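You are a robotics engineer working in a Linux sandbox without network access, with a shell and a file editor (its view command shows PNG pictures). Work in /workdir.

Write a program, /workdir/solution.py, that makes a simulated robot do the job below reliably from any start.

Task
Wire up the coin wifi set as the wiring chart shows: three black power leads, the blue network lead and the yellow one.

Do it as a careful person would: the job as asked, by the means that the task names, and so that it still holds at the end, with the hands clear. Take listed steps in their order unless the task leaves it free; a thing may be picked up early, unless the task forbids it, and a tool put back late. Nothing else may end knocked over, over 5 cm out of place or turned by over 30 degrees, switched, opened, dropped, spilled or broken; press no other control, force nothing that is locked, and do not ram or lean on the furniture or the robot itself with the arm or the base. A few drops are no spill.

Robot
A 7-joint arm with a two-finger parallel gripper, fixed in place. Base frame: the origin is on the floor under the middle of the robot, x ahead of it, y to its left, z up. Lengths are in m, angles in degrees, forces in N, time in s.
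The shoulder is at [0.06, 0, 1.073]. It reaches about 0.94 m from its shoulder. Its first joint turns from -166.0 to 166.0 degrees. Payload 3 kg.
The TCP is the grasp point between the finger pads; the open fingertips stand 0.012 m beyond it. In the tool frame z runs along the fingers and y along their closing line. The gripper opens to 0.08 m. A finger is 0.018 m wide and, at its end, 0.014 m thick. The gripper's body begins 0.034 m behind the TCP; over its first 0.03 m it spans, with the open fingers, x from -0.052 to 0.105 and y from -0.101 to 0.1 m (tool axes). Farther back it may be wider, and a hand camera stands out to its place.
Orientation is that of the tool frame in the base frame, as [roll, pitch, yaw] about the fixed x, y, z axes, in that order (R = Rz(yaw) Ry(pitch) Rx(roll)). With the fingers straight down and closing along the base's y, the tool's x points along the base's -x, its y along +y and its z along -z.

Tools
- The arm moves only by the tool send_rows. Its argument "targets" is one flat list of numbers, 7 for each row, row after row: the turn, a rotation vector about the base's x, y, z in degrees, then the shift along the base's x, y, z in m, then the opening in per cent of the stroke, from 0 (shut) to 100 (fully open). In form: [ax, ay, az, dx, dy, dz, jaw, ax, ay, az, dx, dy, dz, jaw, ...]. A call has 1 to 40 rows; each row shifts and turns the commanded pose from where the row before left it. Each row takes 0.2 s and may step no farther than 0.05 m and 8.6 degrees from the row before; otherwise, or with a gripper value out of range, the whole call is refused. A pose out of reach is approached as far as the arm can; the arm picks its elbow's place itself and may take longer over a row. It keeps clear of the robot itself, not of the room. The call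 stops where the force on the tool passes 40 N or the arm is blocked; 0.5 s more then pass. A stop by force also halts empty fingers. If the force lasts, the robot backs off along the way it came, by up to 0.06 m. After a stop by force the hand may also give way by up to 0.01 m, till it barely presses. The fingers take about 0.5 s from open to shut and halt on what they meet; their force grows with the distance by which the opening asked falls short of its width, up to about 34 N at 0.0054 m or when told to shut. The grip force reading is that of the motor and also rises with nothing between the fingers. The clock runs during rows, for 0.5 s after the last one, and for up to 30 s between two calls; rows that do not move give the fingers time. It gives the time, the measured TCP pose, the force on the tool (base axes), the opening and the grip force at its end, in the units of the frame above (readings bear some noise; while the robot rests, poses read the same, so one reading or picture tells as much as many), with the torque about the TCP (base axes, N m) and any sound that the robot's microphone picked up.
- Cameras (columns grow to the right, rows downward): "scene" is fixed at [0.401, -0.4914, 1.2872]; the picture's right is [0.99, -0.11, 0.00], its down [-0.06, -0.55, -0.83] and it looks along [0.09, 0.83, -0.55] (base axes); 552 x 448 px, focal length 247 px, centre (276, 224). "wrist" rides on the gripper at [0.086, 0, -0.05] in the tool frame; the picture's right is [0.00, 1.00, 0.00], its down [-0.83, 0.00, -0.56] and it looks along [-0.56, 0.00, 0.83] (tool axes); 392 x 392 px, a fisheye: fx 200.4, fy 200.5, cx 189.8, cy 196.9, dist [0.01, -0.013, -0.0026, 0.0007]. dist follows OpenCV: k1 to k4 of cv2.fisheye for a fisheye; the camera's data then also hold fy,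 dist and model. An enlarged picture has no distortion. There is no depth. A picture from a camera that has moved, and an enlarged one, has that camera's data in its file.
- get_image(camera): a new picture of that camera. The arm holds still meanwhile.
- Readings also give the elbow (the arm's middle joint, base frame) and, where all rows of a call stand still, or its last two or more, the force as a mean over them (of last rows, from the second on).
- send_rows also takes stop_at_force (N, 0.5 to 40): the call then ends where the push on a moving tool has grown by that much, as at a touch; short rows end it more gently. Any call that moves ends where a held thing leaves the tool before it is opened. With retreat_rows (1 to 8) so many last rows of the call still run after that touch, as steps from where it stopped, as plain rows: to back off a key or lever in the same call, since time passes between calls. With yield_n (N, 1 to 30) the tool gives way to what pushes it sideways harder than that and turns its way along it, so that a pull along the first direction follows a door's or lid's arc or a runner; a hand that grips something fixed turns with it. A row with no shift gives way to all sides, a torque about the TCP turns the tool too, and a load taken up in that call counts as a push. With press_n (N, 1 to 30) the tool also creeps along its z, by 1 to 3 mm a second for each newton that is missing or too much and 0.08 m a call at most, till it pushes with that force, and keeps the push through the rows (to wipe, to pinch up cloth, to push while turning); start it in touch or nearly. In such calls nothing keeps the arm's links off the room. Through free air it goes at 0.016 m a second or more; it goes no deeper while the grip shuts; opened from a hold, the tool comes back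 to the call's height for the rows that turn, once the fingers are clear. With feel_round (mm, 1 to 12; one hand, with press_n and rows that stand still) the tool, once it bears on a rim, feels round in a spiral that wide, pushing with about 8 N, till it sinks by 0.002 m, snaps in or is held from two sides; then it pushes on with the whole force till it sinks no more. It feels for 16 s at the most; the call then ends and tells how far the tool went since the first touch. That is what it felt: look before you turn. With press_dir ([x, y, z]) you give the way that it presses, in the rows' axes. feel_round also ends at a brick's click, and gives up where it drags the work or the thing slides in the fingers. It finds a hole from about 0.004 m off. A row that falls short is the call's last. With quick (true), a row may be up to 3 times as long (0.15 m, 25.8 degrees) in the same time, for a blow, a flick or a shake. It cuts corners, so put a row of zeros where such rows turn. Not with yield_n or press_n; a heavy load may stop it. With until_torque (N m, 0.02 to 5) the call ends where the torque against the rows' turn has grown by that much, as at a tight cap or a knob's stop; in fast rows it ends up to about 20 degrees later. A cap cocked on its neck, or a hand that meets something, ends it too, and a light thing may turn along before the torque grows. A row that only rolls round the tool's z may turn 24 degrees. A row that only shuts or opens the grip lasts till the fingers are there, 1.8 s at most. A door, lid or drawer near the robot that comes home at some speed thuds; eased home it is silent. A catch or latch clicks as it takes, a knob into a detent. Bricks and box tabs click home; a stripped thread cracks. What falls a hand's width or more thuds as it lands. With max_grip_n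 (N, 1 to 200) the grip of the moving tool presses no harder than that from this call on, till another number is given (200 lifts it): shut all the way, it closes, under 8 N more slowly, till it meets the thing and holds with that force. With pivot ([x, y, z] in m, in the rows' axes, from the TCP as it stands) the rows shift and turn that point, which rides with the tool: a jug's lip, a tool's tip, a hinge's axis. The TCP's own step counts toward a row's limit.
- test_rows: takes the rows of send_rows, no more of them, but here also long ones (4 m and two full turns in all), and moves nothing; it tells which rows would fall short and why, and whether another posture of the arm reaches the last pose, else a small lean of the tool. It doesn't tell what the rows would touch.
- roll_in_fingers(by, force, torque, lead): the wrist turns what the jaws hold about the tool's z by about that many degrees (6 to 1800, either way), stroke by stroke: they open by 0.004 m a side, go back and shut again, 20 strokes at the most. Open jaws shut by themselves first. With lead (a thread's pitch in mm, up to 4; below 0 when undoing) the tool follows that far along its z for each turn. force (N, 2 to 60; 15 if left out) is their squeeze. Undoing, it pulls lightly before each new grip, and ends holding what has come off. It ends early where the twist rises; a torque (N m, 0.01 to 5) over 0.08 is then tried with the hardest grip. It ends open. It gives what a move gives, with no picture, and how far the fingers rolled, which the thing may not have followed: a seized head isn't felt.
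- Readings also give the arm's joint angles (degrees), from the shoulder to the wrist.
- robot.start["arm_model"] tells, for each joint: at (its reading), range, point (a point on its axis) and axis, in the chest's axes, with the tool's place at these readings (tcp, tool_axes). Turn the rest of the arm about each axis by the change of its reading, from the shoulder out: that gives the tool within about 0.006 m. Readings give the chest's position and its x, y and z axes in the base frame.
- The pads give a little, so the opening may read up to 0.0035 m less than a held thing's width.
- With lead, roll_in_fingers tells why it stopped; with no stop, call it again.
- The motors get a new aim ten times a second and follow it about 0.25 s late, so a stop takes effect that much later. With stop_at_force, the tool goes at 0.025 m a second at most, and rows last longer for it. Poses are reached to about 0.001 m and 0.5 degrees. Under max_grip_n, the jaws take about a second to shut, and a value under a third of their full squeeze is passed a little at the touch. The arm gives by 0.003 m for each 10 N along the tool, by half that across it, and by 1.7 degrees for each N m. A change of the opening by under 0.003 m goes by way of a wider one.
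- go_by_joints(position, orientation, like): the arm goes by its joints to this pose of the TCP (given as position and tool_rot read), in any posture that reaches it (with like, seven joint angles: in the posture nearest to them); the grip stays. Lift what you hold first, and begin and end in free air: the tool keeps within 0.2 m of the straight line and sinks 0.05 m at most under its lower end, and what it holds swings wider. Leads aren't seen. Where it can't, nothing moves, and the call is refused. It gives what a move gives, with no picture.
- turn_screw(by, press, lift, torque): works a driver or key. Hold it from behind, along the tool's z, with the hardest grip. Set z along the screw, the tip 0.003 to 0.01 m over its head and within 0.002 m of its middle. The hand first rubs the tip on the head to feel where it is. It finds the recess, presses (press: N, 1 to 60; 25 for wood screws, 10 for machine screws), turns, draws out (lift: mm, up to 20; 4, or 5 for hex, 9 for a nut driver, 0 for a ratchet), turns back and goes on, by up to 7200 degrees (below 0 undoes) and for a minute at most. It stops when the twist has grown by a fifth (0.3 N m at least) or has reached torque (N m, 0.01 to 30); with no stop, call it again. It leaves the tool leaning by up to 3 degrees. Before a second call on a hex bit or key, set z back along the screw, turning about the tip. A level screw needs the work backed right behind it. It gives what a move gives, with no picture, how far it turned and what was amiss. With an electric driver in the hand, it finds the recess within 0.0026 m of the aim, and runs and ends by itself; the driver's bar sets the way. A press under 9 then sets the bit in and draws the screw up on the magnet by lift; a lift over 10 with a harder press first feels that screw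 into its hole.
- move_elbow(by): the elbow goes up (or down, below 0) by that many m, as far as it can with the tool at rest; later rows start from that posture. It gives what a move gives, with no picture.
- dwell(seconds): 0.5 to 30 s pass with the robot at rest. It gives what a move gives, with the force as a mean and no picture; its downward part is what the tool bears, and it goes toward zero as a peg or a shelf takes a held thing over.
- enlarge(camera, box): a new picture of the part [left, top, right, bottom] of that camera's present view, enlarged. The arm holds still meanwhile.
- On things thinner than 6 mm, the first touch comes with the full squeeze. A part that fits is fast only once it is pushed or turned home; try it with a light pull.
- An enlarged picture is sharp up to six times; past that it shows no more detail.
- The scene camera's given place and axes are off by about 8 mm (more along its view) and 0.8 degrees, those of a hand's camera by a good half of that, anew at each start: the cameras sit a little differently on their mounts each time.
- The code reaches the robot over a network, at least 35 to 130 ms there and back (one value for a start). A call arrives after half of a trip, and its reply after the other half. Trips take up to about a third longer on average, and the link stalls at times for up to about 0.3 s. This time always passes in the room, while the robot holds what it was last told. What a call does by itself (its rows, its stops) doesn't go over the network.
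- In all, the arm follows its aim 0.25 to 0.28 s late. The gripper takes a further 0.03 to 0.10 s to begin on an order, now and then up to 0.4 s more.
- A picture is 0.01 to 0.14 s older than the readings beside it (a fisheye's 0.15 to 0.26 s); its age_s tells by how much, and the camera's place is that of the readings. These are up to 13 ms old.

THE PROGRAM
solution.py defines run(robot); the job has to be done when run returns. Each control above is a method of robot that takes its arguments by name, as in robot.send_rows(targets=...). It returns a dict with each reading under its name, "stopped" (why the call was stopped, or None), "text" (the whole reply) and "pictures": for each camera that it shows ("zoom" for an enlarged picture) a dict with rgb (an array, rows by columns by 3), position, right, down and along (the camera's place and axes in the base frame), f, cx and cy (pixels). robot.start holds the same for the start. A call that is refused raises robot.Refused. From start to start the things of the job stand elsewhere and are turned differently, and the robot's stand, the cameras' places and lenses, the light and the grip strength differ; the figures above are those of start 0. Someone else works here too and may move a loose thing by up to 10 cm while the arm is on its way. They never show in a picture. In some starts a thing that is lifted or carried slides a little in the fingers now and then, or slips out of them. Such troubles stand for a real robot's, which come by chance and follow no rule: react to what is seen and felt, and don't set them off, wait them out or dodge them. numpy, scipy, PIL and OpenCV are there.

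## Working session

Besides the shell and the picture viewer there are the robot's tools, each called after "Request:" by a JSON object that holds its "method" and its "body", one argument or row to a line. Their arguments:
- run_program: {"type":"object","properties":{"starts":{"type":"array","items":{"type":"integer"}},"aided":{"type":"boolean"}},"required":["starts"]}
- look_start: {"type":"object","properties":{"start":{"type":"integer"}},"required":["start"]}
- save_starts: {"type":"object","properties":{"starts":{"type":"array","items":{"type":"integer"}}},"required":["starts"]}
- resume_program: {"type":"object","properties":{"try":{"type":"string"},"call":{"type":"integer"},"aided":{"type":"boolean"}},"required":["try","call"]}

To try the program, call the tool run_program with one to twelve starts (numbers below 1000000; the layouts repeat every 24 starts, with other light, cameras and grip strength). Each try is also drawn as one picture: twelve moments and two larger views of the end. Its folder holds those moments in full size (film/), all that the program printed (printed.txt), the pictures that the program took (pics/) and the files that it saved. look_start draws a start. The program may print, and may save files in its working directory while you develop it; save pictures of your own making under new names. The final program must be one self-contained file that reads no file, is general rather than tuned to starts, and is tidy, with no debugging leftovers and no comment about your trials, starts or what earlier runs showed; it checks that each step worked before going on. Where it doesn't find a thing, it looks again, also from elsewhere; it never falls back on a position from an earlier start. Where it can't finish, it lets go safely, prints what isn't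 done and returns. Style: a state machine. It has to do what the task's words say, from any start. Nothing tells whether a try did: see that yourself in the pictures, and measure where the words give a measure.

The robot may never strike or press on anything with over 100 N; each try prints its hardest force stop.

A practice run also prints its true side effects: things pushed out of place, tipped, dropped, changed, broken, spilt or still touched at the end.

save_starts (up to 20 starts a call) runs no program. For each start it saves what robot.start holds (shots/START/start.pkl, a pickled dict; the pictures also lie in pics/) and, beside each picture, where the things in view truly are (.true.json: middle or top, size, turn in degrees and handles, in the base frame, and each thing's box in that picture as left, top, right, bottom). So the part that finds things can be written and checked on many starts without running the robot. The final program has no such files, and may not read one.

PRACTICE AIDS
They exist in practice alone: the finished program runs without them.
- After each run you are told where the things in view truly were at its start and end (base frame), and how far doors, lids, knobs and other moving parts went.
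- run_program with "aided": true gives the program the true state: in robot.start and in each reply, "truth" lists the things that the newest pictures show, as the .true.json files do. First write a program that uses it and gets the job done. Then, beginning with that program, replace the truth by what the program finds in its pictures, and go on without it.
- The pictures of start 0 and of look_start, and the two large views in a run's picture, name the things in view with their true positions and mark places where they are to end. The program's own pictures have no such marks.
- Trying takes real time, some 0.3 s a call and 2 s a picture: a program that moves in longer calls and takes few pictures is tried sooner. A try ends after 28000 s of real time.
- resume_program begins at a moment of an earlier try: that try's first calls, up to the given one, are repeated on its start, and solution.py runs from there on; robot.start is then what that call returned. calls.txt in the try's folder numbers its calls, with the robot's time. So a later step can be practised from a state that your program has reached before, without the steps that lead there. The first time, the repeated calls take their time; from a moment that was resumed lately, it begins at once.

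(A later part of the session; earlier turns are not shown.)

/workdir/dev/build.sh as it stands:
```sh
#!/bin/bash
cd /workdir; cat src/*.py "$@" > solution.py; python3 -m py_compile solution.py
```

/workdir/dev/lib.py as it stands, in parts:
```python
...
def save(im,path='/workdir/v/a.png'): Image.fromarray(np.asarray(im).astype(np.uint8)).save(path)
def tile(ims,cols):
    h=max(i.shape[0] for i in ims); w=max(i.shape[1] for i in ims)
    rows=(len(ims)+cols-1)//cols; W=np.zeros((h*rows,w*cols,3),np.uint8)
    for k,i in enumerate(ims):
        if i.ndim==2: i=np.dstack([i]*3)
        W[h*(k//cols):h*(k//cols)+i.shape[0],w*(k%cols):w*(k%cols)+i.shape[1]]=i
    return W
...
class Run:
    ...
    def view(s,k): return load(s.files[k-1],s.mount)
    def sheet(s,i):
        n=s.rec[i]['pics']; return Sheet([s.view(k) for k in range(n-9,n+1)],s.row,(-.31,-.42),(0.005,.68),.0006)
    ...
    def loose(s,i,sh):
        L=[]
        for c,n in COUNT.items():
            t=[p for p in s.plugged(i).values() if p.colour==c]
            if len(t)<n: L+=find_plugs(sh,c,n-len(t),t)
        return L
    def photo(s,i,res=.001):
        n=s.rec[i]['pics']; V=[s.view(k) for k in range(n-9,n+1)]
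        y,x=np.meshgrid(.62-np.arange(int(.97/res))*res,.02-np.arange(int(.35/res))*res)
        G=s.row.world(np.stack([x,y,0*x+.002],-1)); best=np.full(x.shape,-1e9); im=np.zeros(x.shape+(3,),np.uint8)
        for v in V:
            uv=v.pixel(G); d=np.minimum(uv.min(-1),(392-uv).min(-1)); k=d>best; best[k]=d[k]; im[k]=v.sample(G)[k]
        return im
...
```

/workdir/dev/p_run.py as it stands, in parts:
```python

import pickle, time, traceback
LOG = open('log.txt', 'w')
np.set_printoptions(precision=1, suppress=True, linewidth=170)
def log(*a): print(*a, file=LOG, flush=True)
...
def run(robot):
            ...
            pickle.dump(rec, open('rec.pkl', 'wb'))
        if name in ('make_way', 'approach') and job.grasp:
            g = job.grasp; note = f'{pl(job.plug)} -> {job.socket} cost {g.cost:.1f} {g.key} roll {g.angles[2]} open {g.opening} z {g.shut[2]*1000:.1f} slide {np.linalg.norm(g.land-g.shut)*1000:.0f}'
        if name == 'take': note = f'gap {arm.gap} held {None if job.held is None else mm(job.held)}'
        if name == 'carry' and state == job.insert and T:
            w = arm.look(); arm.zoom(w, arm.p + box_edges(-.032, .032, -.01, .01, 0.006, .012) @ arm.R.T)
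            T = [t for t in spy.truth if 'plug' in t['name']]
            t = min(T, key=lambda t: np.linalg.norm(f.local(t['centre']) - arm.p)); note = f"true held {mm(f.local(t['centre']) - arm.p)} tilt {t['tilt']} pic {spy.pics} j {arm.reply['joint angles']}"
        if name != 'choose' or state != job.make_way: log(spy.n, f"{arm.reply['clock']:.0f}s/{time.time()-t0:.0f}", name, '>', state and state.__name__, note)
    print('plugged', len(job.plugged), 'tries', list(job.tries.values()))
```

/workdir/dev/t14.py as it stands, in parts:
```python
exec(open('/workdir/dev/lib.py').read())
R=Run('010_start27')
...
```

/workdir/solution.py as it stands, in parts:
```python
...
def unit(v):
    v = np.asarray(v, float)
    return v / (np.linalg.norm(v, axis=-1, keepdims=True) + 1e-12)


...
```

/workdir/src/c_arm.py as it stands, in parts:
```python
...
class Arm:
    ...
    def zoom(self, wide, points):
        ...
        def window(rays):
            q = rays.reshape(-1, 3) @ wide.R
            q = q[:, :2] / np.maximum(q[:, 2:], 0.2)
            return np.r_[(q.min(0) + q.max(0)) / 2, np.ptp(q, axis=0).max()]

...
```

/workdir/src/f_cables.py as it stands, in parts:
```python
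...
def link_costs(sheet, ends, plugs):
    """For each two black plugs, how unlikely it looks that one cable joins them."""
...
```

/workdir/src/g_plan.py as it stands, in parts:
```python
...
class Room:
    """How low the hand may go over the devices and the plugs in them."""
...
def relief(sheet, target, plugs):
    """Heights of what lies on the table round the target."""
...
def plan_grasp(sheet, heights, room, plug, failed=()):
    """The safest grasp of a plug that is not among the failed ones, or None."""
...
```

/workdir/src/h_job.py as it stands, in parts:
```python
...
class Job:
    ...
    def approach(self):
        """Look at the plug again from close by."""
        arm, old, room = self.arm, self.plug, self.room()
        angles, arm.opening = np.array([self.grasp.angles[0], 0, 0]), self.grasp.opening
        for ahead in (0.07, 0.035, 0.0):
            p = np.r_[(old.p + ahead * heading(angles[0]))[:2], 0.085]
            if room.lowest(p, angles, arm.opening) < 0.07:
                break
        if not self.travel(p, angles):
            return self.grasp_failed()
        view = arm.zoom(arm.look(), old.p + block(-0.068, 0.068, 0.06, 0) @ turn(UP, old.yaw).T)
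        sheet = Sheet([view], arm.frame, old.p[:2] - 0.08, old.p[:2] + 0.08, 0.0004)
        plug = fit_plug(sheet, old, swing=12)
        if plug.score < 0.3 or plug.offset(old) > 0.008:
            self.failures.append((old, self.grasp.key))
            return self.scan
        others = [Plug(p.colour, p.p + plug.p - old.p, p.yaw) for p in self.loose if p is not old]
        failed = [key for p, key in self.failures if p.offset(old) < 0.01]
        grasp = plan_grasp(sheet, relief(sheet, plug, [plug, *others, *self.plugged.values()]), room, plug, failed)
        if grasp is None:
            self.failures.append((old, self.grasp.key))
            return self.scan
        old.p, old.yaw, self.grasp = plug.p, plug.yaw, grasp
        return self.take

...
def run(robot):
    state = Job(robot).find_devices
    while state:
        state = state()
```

```bash
cd /workdir && python3 - <<'E'
s=open('src/c_arm.py').read()
s=s.replace("q = rays.reshape(-1, 3) @ wide.R","q = unit(rays).reshape(-1, 3) @ wide.R")
open('src/c_arm.py','w').write(s)
s=open('src/h_job.py').read()
s=s.replace("for ahead in (0.07, 0.035, 0.0):","for ahead in (0.045, 0.02, 0.0):")
open('src/h_job.py','w').write(s)
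fast='''import ctypes
_c = ctypes.CDLL('libc.so.6'); _c.mallopt(-3, 32 << 20); _c.mallopt(-1, 1 << 30); cv2.setNumThreads(1)
'''
s=open('dev/p_run.py').read()
s=s.replace("import pickle, time, traceback\n","import pickle, time, traceback\n"+fast)
s=s.replace("        if name != 'choose'","""        if name == 'scan' and len(rec) > 5 and len(rec[-6]['plugged']) >= len(job.plugged): print('STUCK'); state = None
        if name != 'choose'""")
open('dev/p_run.py','w').write(s)
open('dev/lib.py','a').write(fast)
E
cat > dev/t15.py <<'E'
exec(open('/workdir/dev/lib.py').read())
import cProfile,pstats
R=Run('010_start27')
def f(i):
    sh=R.sheet(i); L=R.loose(i,sh); link_costs(sh,L[:6],L)
    for p in L[:6]: plan_grasp(sh,relief(sh,p,L),Room(),p)
f(0)
cProfile.run("f(1)",'/tmp/p'); pstats.Stats('/tmp/p').sort_stats('tottime').print_stats(8)
E
python3 dev/t15.py | grep -v '^$' | cut -c1-130; dev/build.sh dev/p_run.py
```

```text
Mon Dec 21 18:46:30 2026    /tmp/p
         321379 function calls in 6.729 seconds
   Ordered by: internal time
   List reduced from 367 to 8 due to restriction <8>
   ncalls  tottime  percall  cumtime  percall filename:lineno(function)
      576    1.796    0.003    1.796    0.003 {matchTemplate}
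        6    1.428    0.238    2.790    0.465 /workdir/src/f_cables.py:22(follow)
     2664    0.582    0.000    0.582    0.000 {method 'argsort' of 'numpy.ndarray' objects}
       36    0.553    0.015    0.553    0.015 {filter2D}
      175    0.323    0.002    0.331    0.002 /workdir/src/e_sheet.py:9(ramp)
    11930    0.214    0.000    0.214    0.000 {method 'reduce' of 'numpy.ufunc' objects}
       20    0.152    0.008    0.152    0.008 {warpPerspective}
```

Request:
{"method": "run_program", "body": {
  "starts": [27],
  "aided": true
}}

```text
start 27: the program ran to its end; ended at 626 s after 586 calls; force stops 1, the hardest at 179 N; side effects: lead power a is still touched; picture: runs/011_start27/film.png
truly, at the start (base frame, m): power lead middle [0.117, 0.664, 0.742]; power plug middle [0.205, 0.538, 0.746], turned -153.0 degrees; power plug middle [0.241, 0.556, 0.746], turned -153.0 degrees; power lead middle [0.332, 0.312, 0.742]; power plug middle [0.237, 0.444, 0.746], turned 29.0 degrees; power plug middle [0.272, 0.463, 0.746], turned 29.0 degrees; power lead middle [0.007, 0.494, 0.742]; power plug middle [0.113, 0.371, 0.746], turned -132.0 degrees; power plug middle [0.14, 0.401, 0.746], turned -132.0 degrees; blue network lead middle [-0.012, 0.63, 0.742]; blue network plug middle [0.102, 0.52, 0.746], turned -127.0 degrees; blue network plug middle [0.126, 0.552, 0.746], turned -127.0 degrees; yellow network lead middle [0.459, 0.331, 0.743]; yellow network plug middle [0.353, 0.373, 0.746], turned 58.0 degrees; yellow network plug middle [0.374, 0.407, 0.746], turned 58.0 degrees
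truly, at the end (base frame, m): power lead middle [0.263, 0.446, 0.91]; power plug middle [0.354, 0.489, 0.766], turned -45.0 degrees; power plug middle [0.228, 0.493, 1.061], turned -42.0 degrees; power lead middle [0.17, 0.548, 0.757]; power plug middle [0.079, 0.764, 0.766], turned -42.0 degrees; power plug middle [0.273, 0.57, 0.766], turned -44.0 degrees; power lead middle [0.319, 0.381, 0.752]; power plug middle [0.56, 0.282, 0.766], turned -48.0 degrees; blue network lead middle [0.179, 0.501, 0.751]; blue network plug middle [0.398, 0.448, 0.766], turned -46.0 degrees; blue network plug middle [0.121, 0.722, 0.766], turned 136.0 degrees; yellow network lead middle [0.316, 0.404, 0.849]; yellow network plug middle [0.439, 0.405, 0.767], turned -49.0 degrees; yellow network plug middle [0.242, 0.421, 0.783], turned 150.0 degrees
Not done: the yellow lead from timer NET OUT to aerial LAN.
plugged 9 tries [2, 3, 2, 7, 19]
```

```bash
cd /workdir; cat > dev/lg.sh <<'E'
#!/bin/bash
sed -e 's/stopped in row \([0-9]*\): the force on the tool changed by as much as was asked; the commanded p.\{0,5\} */FS\1 /' -e "s/'stop_at_force'/saf/;s/'press_n'/press/;s/'feel_round'/feel/;s/it sank and bears again, or is held from two sides; the commanded pose/sank/;s/| in \[.*\]\( margin\)/\1/" /workdir/runs/$1*/log.txt | grep -v -e 'insert > release' -e 'release > scan' -e 'make_way > app'
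E
chmod +x dev/lg.sh; dev/lg.sh 011_start27 | cut -c1-330
```

```text
4 6s/5 find_devices > survey 
31 28s/22 survey > scan [0.40706133664609306, 0.4558886727385103, 0.7401254278644945] 44.98852515799377 [0.0087319973429499, 0.0007381318814978176, 0.007186259455658827, -0.0067609391344526796, -0.005830677938544007, -0.00012417373832797018]
44 33s/40 scan > choose bla(-46,187,-108|0.67) bla(-90,99,74|0.67) bla(-84,199,-108|0.66) bla(-128,110,74|0.64) bla(-226,149,-88|0.59) bla(-266,146,-88|0.55) blu(-131,267,-81|0.88) blu(-171,262,-82|0.87) yel(-56,-16,103|0.87) yel(-95,-25,103|0.85)  margin 25.0
48 51s/47 approach > take bla(-226,151,-88|0.59) -> hub 24 V cost 0.1 (0, 0, False) roll 0.0 open 0.02 z 13.2 slide 0
       53 send {saf: 3} [-226.4  150.8   13.5] F [ 0.1 -0.5 -0.1] 0.0199  
       54 send {saf: 3} [-226.6  152.7   12.5] F [ 0.   0.  -0.1] 0.0199  
56 61s/52 take > carry gap 0.0109 held [ 2.   0.  -6.7]
65 71s/63 carry > insert true held [ 1.8 -0.3 -6.3] tilt 90 pic 31 j [76.6, 38.5, -2.0, 111.3, 3.1, 30.7, 27.3]
       66 send {saf: 16} [-16.3 225.7  32.1] F [-1.4 -0.7  1.5] 0.0109 FS17 p
       67 send {press: 3} [-16.3 225.6  32. ] F [3.8 1.3 1.6] 0.0109  
       68 send {saf: 14} [-16.3 225.6  32. ] F [-1.2 -0.6  2.4] 0.0109 FS6 
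83 84s/86 scan > choose bla(-46,187,-108|0.69) bla(-90,99,73|0.67) bla(-84,200,-108|0.67) bla(-128,110,74|0.64) bla(-267,146,-86|0.59) blu(-170,262,-82|0.86) blu(-131,268,-81|0.68) yel(-56,-16,103|0.88) yel(-95,-26,103|0.84)  margin 21.0
87 99s/90 approach > take bla(-267,147,-87|0.59) -> aerial 24 V cost 0.1 (0, 0, False) roll 0.0 open 0.02 z 13.2 slide 0
       90 send {saf: 3} [-267.4  146.9   13.8] F [-0.3 -1.   0.8] 0.0198  
       91 send {saf: 3} [-267.2  150.2   12.7] F [-0.2 -1.2  0.3] 0.0198  
93 108s/95 take > carry gap 0.011 held [ 3.3  0.  -6.6]
103 120s/113 carry > insert true held [ 2.3  0.  -6.1] tilt 90 pic 46 j [39.2, 32.3, -9.4, 124.3, 12.4, 24.2, -25.0]
       104 send {saf: 16} [ -16.5 -232.4   32.3] F [-0.6  0.4  0.1] 0.011 FS18 p
       105 send {press: 3} [ -16.6 -232.5   32.3] F [ 4.   1.1 -0.9] 0.011  
       106 send {saf: 14} [ -16.6 -232.5   32.3] F [-1.4  0.3  0.5] 0.011 FS8 
121 135s/137 scan > choose bla(-84,199,-109|0.70) bla(-90,99,74|0.67) bla(-46,187,-108|0.66) bla(-120,106,66|0.60) blu(-129,265,-93|0.88) blu(-126,150,-55|0.66) yel(-56,-16,103|0.88) yel(-95,-25,103|0.86)  margin 22.2
125 150s/143 approach > take bla(-46,188,-108|0.66) -> None cost 2.9 (0, 0, True) roll 8.0 open 0.02 z 16.4 slide 0
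       132 send {saf: 3} [-46.3 189.1  15.5] F [ 0.4 -0.1  0.7] 0.0199 FS12 
134 171s/151 take > lay_down gap 0.0105 held [ 1.1  0.  -9.5]
       136 send {saf: 3} [-130.4  210.1   17.7] F [-0.4 -0.4  0.9] 0.0105  
138 178s/168 lay_down > scan 
       139 send {} [-113.2  162.7  232.6] F [-0.8 -0.   0.6] 0.0194  thud
152 188s/191 scan > choose bla(-119,106,64|0.71) bla(-237,124,-118|0.66) bla(-90,99,74|0.65) bla(-86,143,-79|0.64) blu(-129,266,-94|0.88) blu(-111,152,-51|0.49) yel(-56,-16,103|0.87) yel(-95,-25,103|0.85)  margin 25.0
156 202s/198 approach > take bla(-90,100,74|0.65) -> hub 9 V cost 6.9 (0, -1, True) roll -4.0 open 0.02 z 16.4 slide 20
       159 send {saf: 3} [-96.9  78.4  16.3] F [-0.2  0.8  0.4] 0.0194  
       160 send {saf: 4} [-91.   97.5  16.3] F [0.3 0.7 0.1] 0.0194  
162 212s/205 take > carry gap 0.0105 held [  2.4   0.  -10.3]
168 219s/215 carry > insert true held [  3.    0.4 -10.5] tilt 90 pic 74 j [56.6, 36.1, 12.9, 116.8, -15.7, 28.6, 36.2]
       169 send {saf: 16} [-16.6 175.6  35.6] F [-0.8 -0.2  0.9] 0.0105 FS18 p
       170 send {press: 3} [-16.8 175.6  35.4] F [4.1 1.3 0.3] 0.0105  
       171 send {saf: 14} [-16.6 175.6  35.5] F [1.  1.  0.5] 0.0105 FS7 
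186 232s/242 scan > choose bla(-117,117,43|0.66) bla(-86,143,-77|0.66) bla(-236,124,-118|0.64) blu(-129,265,-94|0.89) blu(-110,152,-52|0.47) yel(-56,-16,103|0.87) yel(-95,-25,103|0.85)  margin 25.0
190 246s/249 approach > take bla(-120,116,43|0.66) -> modem 9 V cost 1.4 (0, 0, False) roll 0.0 open 0.02 z 16.6 slide 0
       194 send {saf: 3} [-121.4  115.1   17. ] F [0.1 0.6 0.2] 0.0203  
       195 send {saf: 3} [-121.7  114.4   16.4] F [1.1 0.3 1.3] 0.0203  
197 256s/263 take > carry gap 0.0105 held [  2.2   0.  -10.6]
206 266s/287 carry > insert true held [ 1.6 -0.1 -9. ] tilt 97 pic 89 j [82.1, 59.9, 11.1, 70.1, -12.6, 51.4, 50.6]
       207 send {saf: 16} [-18.  450.4  33.6] F [ 4.7  1.3 -3.1] 0.0105 FS15 p
       208 send {press: 3} [-18.  450.4  33.6] F [ 2.9  0.8 -4.2] 0.0105  
       209 send {saf: 14} [-16.7 450.5  33.8] F [ 0.1  0.  -3.6] 0.0105 FS8 
224 281s/313 scan > choose bla(-86,141,-77|0.68) bla(-253,176,-110|0.58) blu(-110,158,-67|0.99) blu(-129,266,-94|0.89) yel(-56,-16,103|0.88)  margin 15.3 MISSING
228 295s/318 approach > take bla(-86,143,-75|0.68) -> timer 5 V cost 7.3 (0, 1, True) roll 4.0 open 0.02 z 16.4 slide 30
       234 send {saf: 3} [-79.5 114.2  16.2] F [-0.3 -0.4  0.2] 0.0195  
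       235 send {saf: 3} [-79.  115.4  17.2] F [ 1.  -0.1  0.3] 0.0195  
       236 send {saf: 4} [-86.4 143.9  17.5] F [-0.   0.4  0.5] 0.0195  
238 309s/327 take > carry gap 0.0105 held [  1.7   0.  -11.4]
247 318s/341 carry > insert true held [  1.    0.1 -11.7] tilt 91 pic 104 j [45.4, 31.7, 12.4, 125.1, -15.4, 24.8, 25.3]
       248 send {saf: 16} [-15.1  60.4  36.8] F [-4.2  1.1  2.4] 0.0105 FS18 p
       249 send {press: 3} [-15.4  60.2  36.6] F [ 2.2  2.8 -2.4] 0.0105  
       250 send {saf: 14} [-15.2  60.3  36.7] F [-0.4  1.  -0.1] 0.0105 FS7 
265 331s/363 scan > choose bla(-253,175,-113|0.60) blu(-112,174,-65|0.98) blu(-129,265,-93|0.88) yel(-56,-16,103|0.87) yel(-95,-26,103|0.86)  margin 13.2
270 349s/369 approach > take bla(-254,177,-112|0.60) -> hub 5 V cost 0.1 (0, 0, False) roll 0.0 open 0.02 z 13.2 slide 0
       273 send {saf: 3} [-252.2  179.3   13. ] F [0.1 0.1 0.4] 0.0207  
       274 send {saf: 3} [-253.6  179.    14.3] F [-0.3  0.8  0.3] 0.0207  
276 358s/375 take > carry gap 0.0103 held [ 1.9  0.  -7.9]
286 372s/399 carry > insert true held [ 2.  -0.4 -8. ] tilt 90 pic 119 j [102.8, 45.4, -25.3, 103.9, 29.8, 37.7, 15.2]
       287 send {saf: 16} [-15.8 275.5  33.8] F [-2.4 -0.1  1.9] 0.0103 FS18 p
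       288 send {press: 3} [-15.9 275.5  33.7] F [2.3 0.9 2.8] 0.0103  
       289 send {saf: 14} [-15.9 275.5  33.7] F [-0.9 -0.4  2.9] 0.0103 FS7 
304 387s/414 scan > choose blu(-112,174,-65|0.98) blu(-129,265,-94|0.89) yel(-56,-16,103|0.87) yel(-95,-26,103|0.85)  margin 13.2
308 394s/418 approach > take yel(-57,-14,103|0.87) -> None cost 3.0 (0, 0, True) roll -8.0 open 0.023 z 16.6 slide 0
       312 send {saf: 3} [-58.7 -14.7  15.8] F [-0.3  0.4 -0.1] 0.0224 FS12 
314 403s/423 take > lay_down gap 0.0138 held [  0.8   0.  -10.7]
       316 send {saf: 3} [-141.   -40.2   17.7] F [ 0.8  0.6 -0.3] 0.0138  
318 411s/431 lay_down > scan 
331 416s/439 scan > choose blu(-112,174,-65|0.97) blu(-129,265,-94|0.88) yel(-97,-25,91|0.88) yel(-140,-39,120|0.86)  margin 13.2
335 421s/441 approach > take blu(-112,175,-65|0.97) -> timer NET IN cost 1.4 (0, 0, False) roll 0.0 open 0.023 z 16.6 slide 0
       339 send {saf: 3} [-113.6  177.5   16.6] F [-0.6  0.4  0.7] 0.0228  
       340 send {saf: 3} [-112.6  177.1   16.8] F [ 0.4 -0.4  0.8] 0.0228  
342 431s/455 take > carry gap 0.0139 held [  2.1   0.  -10.8]
351 440s/475 carry > insert true held [  0.9   0.1 -10. ] tilt 95 pic 147 j [70.3, 30.8, -15.0, 127.4, 19.2, 23.8, -5.5]
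       352 send {saf: 16} [-13.6   0.3  34.1] F [-1.2 -0.1  0.5] 0.0138 FS18 p
       353 send {press: 3} [-13.6   0.3  34.1] F [ 4.1  1.  -2.2] 0.0138  
       354 send {saf: 14} [-13.5   0.3  34.3] F [-0.2  0.8  0.6] 0.0138 FS7 
369 454s/493 scan > choose blu(-84,282,4|0.75) yel(-140,-40,120|0.85) yel(-97,-25,91|0.85)  margin 13.2
373 460s/496 approach > take blu(-85,283,4|0.75) -> modem LAN cost 1.4 (0, 0, False) roll 0.0 open 0.023 z 16.6 slide 0
       379 send {saf: 3} [-86.  284.6  28. ] F [ 0.1 -0.1  2.1] 0.0229 FS6 
381 469s/508 take > scan gap 0.023 held [  2.1   0.  -10.8]
394 473s/515 scan > choose blu(-85,282,5|0.75) yel(-97,-25,91|0.86) yel(-140,-40,120|0.84)  margin 13.2
398 479s/518 approach > take blu(-85,284,5|0.75) -> modem LAN cost 2.9 (0, 0, True) roll 4.0 open 0.023 z 18.3 slide 0
       402 send {saf: 3} [-86.6 282.7  27.8] F [ 0.5 -0.5  1.9] 0.023 FS7 
404 487s/528 take > scan gap 0.023 held [  2.1   0.  -10.8]
417 491s/535 scan > choose blu(-84,284,7|0.75) yel(-97,-25,92|0.87) yel(-140,-40,120|0.85)  margin 13.2
421 497s/538 approach > take blu(-85,285,7|0.75) -> modem LAN cost 4.2 (0, 1, False) roll 0.0 open 0.023 z 16.6 slide 20
       425 send {saf: 3} [-66.6 287.9  22.9] F [ 0.3 -0.6  0.5] 0.023 FS10 
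427 505s/550 take > scan gap 0.023 held [  2.1   0.  -10.8]
440 509s/557 scan > choose blu(-84,282,7|0.73) yel(-97,-25,91|0.87) yel(-140,-40,121|0.84)  margin 13.2
444 515s/560 approach > take blu(-85,284,7|0.73) -> modem LAN cost 4.2 (0, -1, False) roll 0.0 open 0.023 z 16.6 slide 20
       450 send {saf: 3} [-105.8  281.    18.5] F [ 0.1 -0.1  1. ] 0.023 FS13 
       451 send {saf: 4} [-86.9 283.6  17.7] F [-0.5 -0.2  1.7] 0.0234  
       452 send {} [-86.9 282.7  20.5] F [ 0.8  0.8 -0.4] 0.0003 stopped in row 1: the force on the tool passed its limit at 179 N (the readings are from a 
454 529s/587 take > scan gap 0.023 held [  2.1   0.  -10.8]
       455 send {} [-99.5 120.  365.3] F [ 0.4  0.4 -0.1] 0.023  pop
467 533s/601 scan > choose blu(-49,313,36|1.00) yel(-97,-25,91|0.86) yel(-140,-40,121|0.81)  margin 13.2 RAISED [([-66.5, 109.0, 295.9], 22)]
471 539s/610 approach > take blu(-50,314,35|1.00) -> modem LAN cost 3.0 (0, 0, True) roll -4.0 open 0.023 z 18.6 slide 0
       477 send {saf: 3} [-52.5 314.5  18. ] F [ 0.1 -0.1  0.6] 0.023  
       478 send {saf: 3} [-50.7 313.8  19.5] F [-0.1 -0.4 -0.2] 0.023  
480 550s/625 take > carry gap 0.0142 held [  1.4   0.  -13.4]
489 558s/647 carry > insert true held [  3.9   0.4 -12.1] tilt 94 pic 214 j [92.8, 51.5, -8.1, 85.0, 9.5, 44.5, 36.0]
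       490 send {saf: 16} [-17.1 389.8  38. ] F [ 3.9 -0.2 -1.5] 0.0142 FS15 p
       491 send {press: 3} [-17.3 389.9  38.3] F [ 2.2 -0.9 -2.7] 0.0142  
       492 send {saf: 14} [-17.3 390.   38.6] F [-1.6 -1.7 -0.2] 0.014 FS8 
507 572s/683 scan > choose yel(-97,-25,91|0.86) yel(-140,-40,121|0.84)  margin 13.2 RAISED [([-87.7, 96.3, 300.9], 9)]
511 578s/694 approach > take yel(-98,-23,92|0.86) -> timer NET OUT cost 1.8 (0, 0, True) roll -4.0 open 0.023 z 15.5 slide 0
       517 send {saf: 3} [-98.1 -24.1  16.3] F [-0.4 -1.2  2.1] 0.023  
       518 send {saf: 3} [-98.7 -25.   15.7] F [-0.8 -0.6  1.5] 0.023  
520 589s/724 take > carry gap 0.0144 held [ 2.1  0.  -9.7]
529 598s/757 carry > insert true held [ 4.3  0.4 -9.2] tilt 90 pic 229 j [72.3, 32.0, -22.4, 128.0, 28.4, 24.7, -17.8]
       530 send {saf: 16} [-16.5 -59.7  34.9] F [ 0.4  0.5 -0.3] 0.0143 FS17 p
       531 send {press: 3} [-16.6 -59.7  34.8] F [ 3.3  0.7 -1.1] 0.0143  
       532 send {saf: 14} [-16.6 -59.7  34.8] F [-1.3 -0.2  0.1] 0.0143 FS7 
547 613s/800 scan > choose   margin 13.2 RAISED [([-99.7, 153.5, 321.9], 52), ([-141.4, 92.0, 42.9], 17)] MISSING
547 613s/800 choose > scan 
560 617s/812 scan > choose   margin 13.2 RAISED [([-100.4, 152.8, 321.9], 52), ([-141.4, 92.0, 42.9], 17)] MISSING
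560 617s/812 choose > scan 
573 621s/823 scan > choose   margin 13.2 RAISED [([-100.4, 152.8, 320.9], 51), ([-141.4, 92.0, 42.9], 17)] MISSING
573 621s/823 choose > scan 
586 625s/835 scan > choose   margin 13.2 RAISED [([-100.4, 152.8, 320.9], 51), ([-141.4, 92.0, 42.9], 17)] MISSING
586 625s/835 choose > finish 
586 625s/835 finish > None 
```

View /workdir/runs/011_start27/film.png

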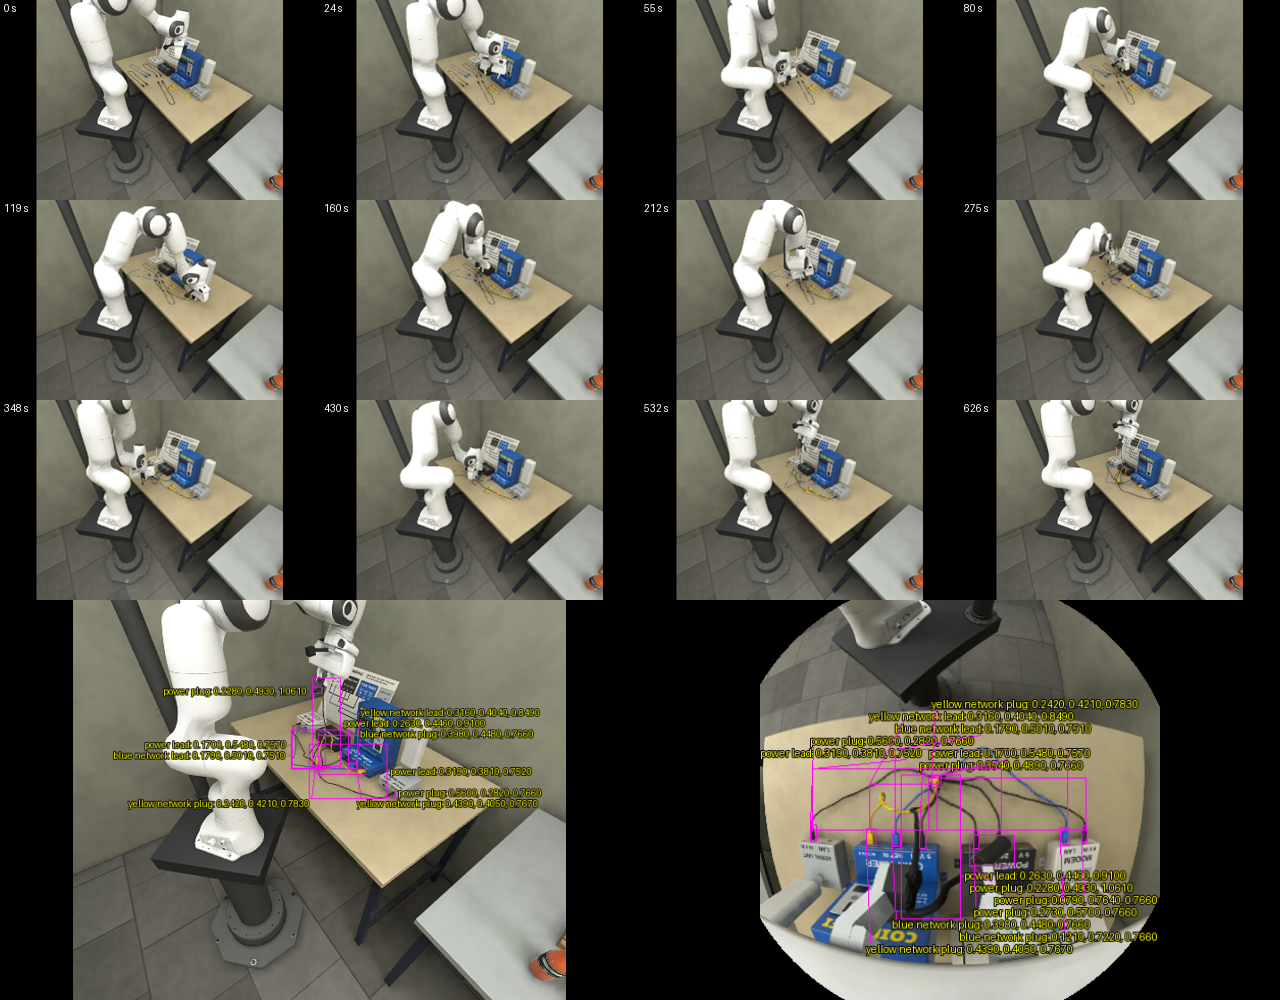

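```bash
cd /workdir && cat > dev/t16.py <<'E'
exec(open('/workdir/dev/lib.py').read())
R=Run(sys.argv[1]); calls=[r['call'] for r in R.rec]
ims=[]
for c in map(int,sys.argv[2:]):
    i=calls.index(c); n=R.rec[i]['pics']
    a=R.photo(i); b=R.view(min(n+2,len(R.files))).rgb; w=R.view(n-10).rgb
    ims.append(np.hstack([a,cv2.resize(b,(350,350)),cv2.resize(w,(350,350))]))
save(np.vstack(ims))
E
python3 dev/t16.py 011_start27 121 152 440 467
```

```text
Traceback (most recent call last):
  File "/workdir/dev/t16.py", line 7, in <module>
    ims.append(np.hstack([a,cv2.resize(b,(350,350)),cv2.resize(w,(350,350))]))
               ~~~~~~~~~^^^^^^^^^^^^^^^^^^^^^^^^^^^^^^^^^^^^^^^^^^^^^^^^^^^^^
ValueError: all the input array dimensions except for the concatenation axis must match exactly, but along dimension 0, the array at index 0 has size 349 and the array at index 1 has size 350
```

View /workdir/v/a.png

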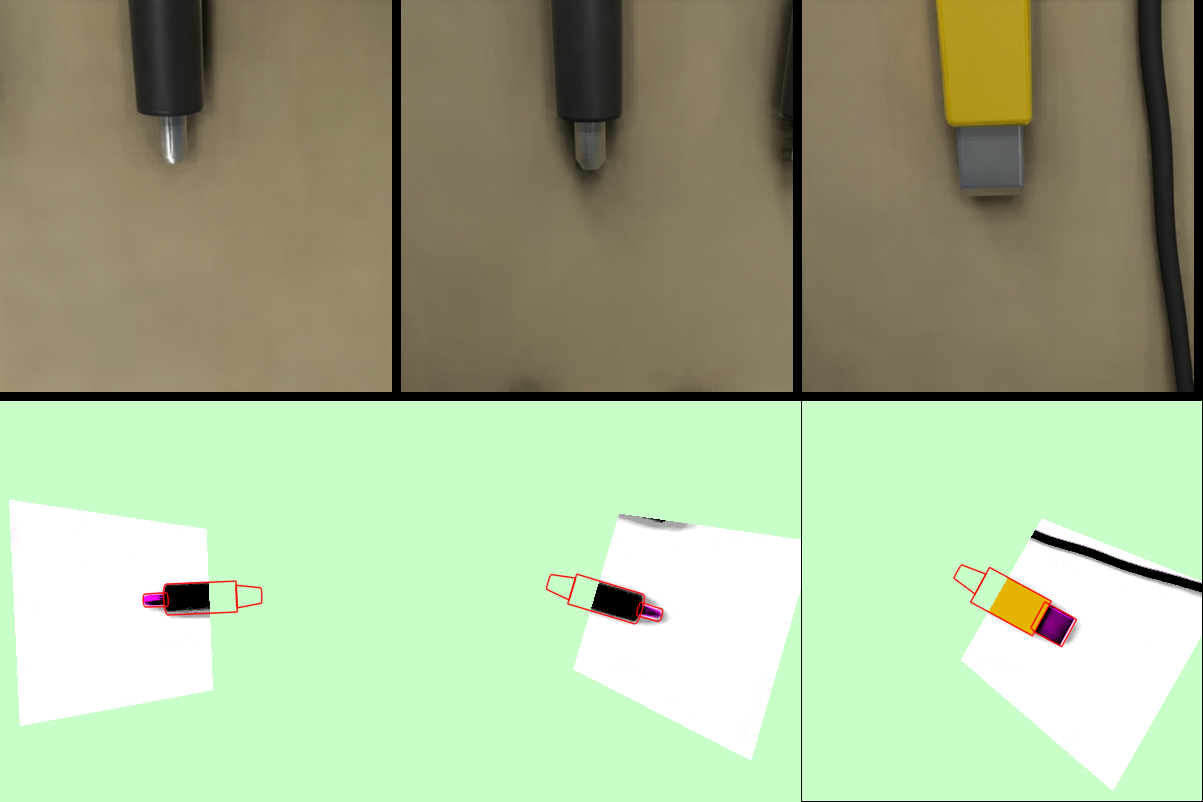

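```bash
cd /workdir && sed -i 's/int(.35\/res)/round(.35\/res)/' dev/lib.py && python3 dev/t16.py 011_start27 121 152 440 467
```

```text
(no output)
```

View /workdir/v/a.png

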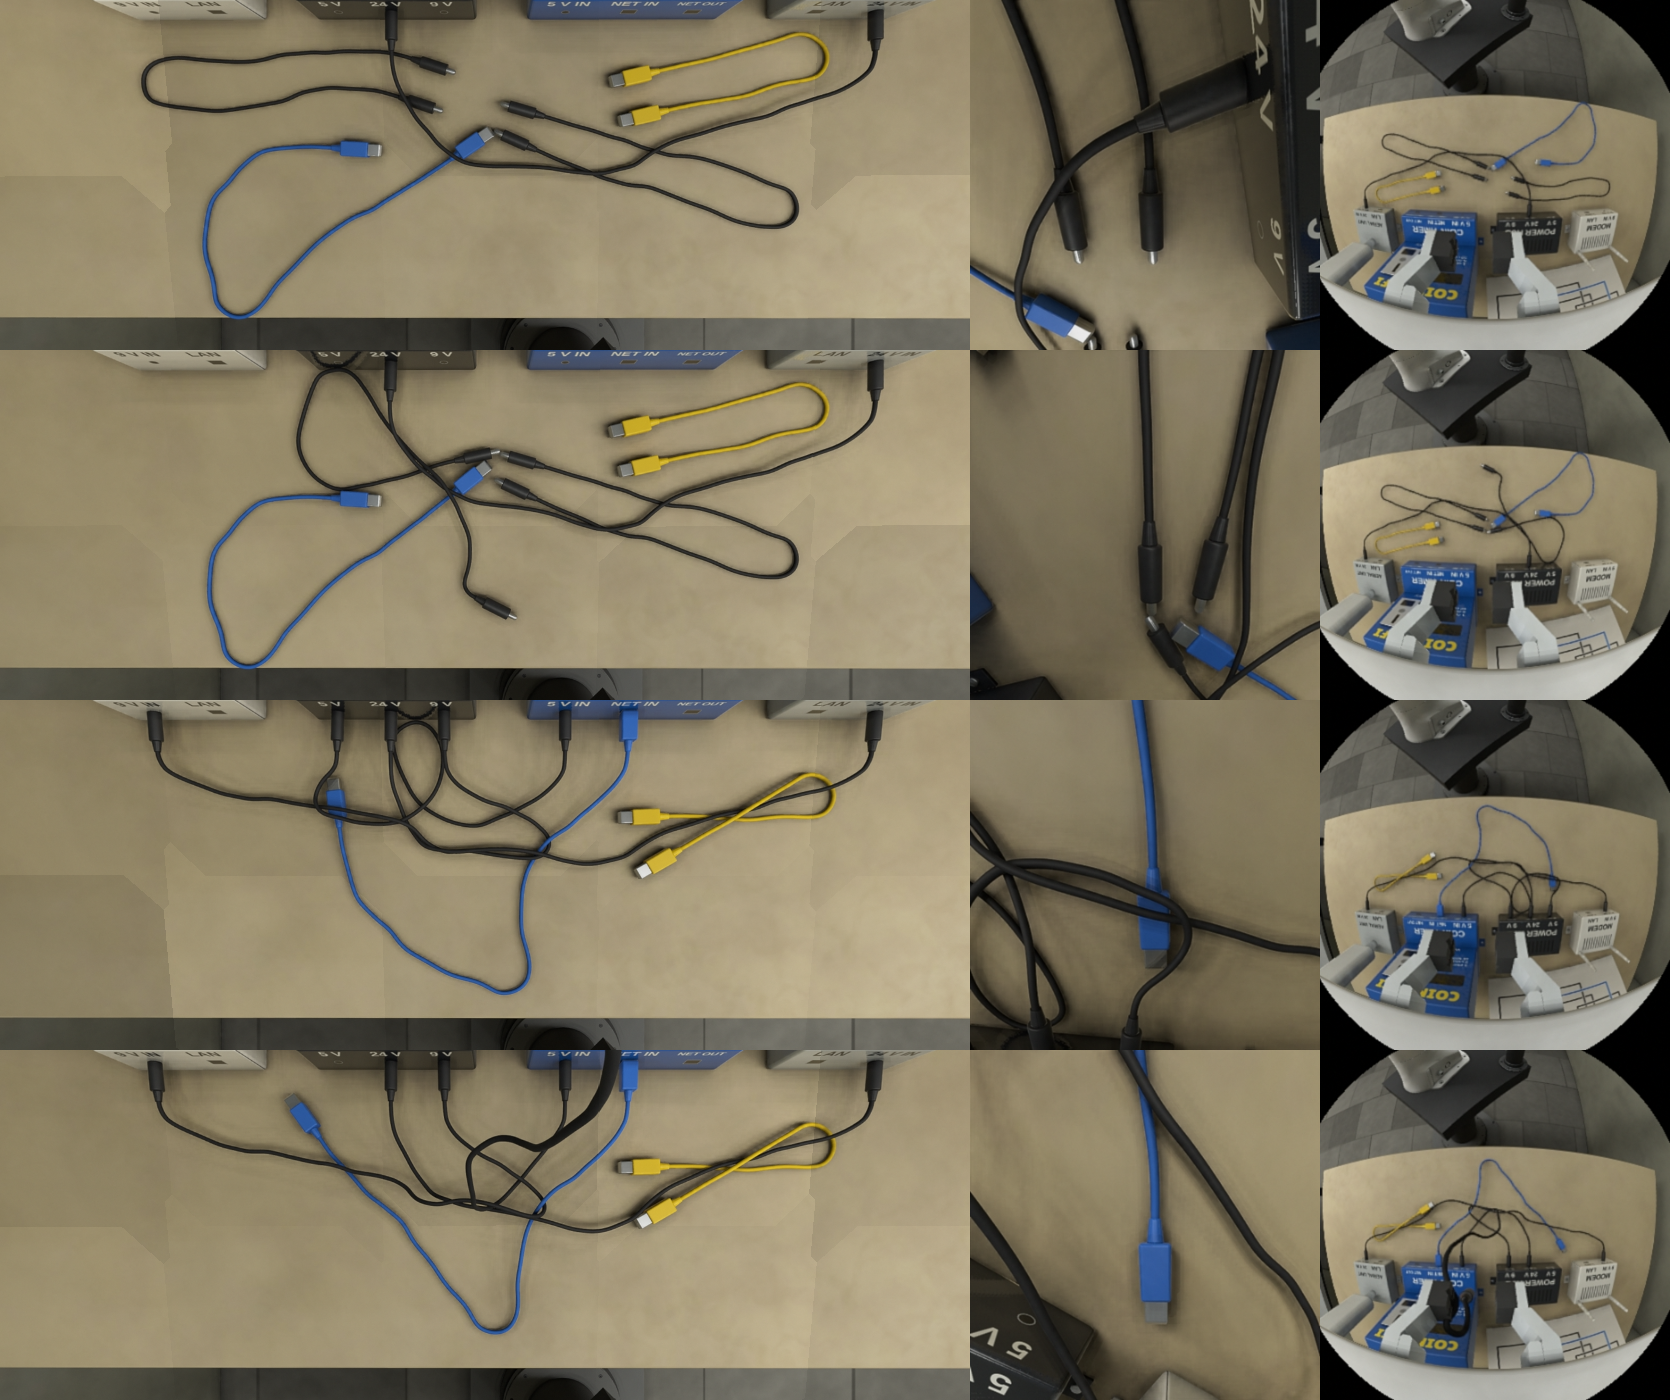

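```bash
cd /workdir && cat > dev/t17.py <<'E'
exec(open('/workdir/dev/lib.py').read())
R=Run('011_start27'); calls=[r['call'] for r in R.rec]; ims=[]
for c in (440,467,507,547):
    w=R.view(R.rec[calls.index(c)]['pics']-10).rgb
    ims.append(cv2.resize(w[220:370,100:280],None,fx=2.6,fy=2.6,interpolation=cv2.INTER_CUBIC))
fs=sorted(glob.glob('runs/011_start27/film/*')); print(fs)
for f in fs[-4:]:
    im=np.array(Image.open(f).convert('RGB')); print(im.shape)
save(tile(ims,2))
E
python3 dev/t17.py
```

```text
['runs/011_start27/film/00_0s.png', 'runs/011_start27/film/01_24s.png', 'runs/011_start27/film/02_55s.png', 'runs/011_start27/film/03_80s.png', 'runs/011_start27/film/04_119s.png', 'runs/011_start27/film/05_160s.png', 'runs/011_start27/film/06_212s.png', 'runs/011_start27/film/07_275s.png', 'runs/011_start27/film/08_348s.png', 'runs/011_start27/film/09_430s.png', 'runs/011_start27/film/10_532s.png', 'runs/011_start27/film/11_626s.png']
(400, 640, 3)
(400, 640, 3)
(400, 640, 3)
(400, 640, 3)
```

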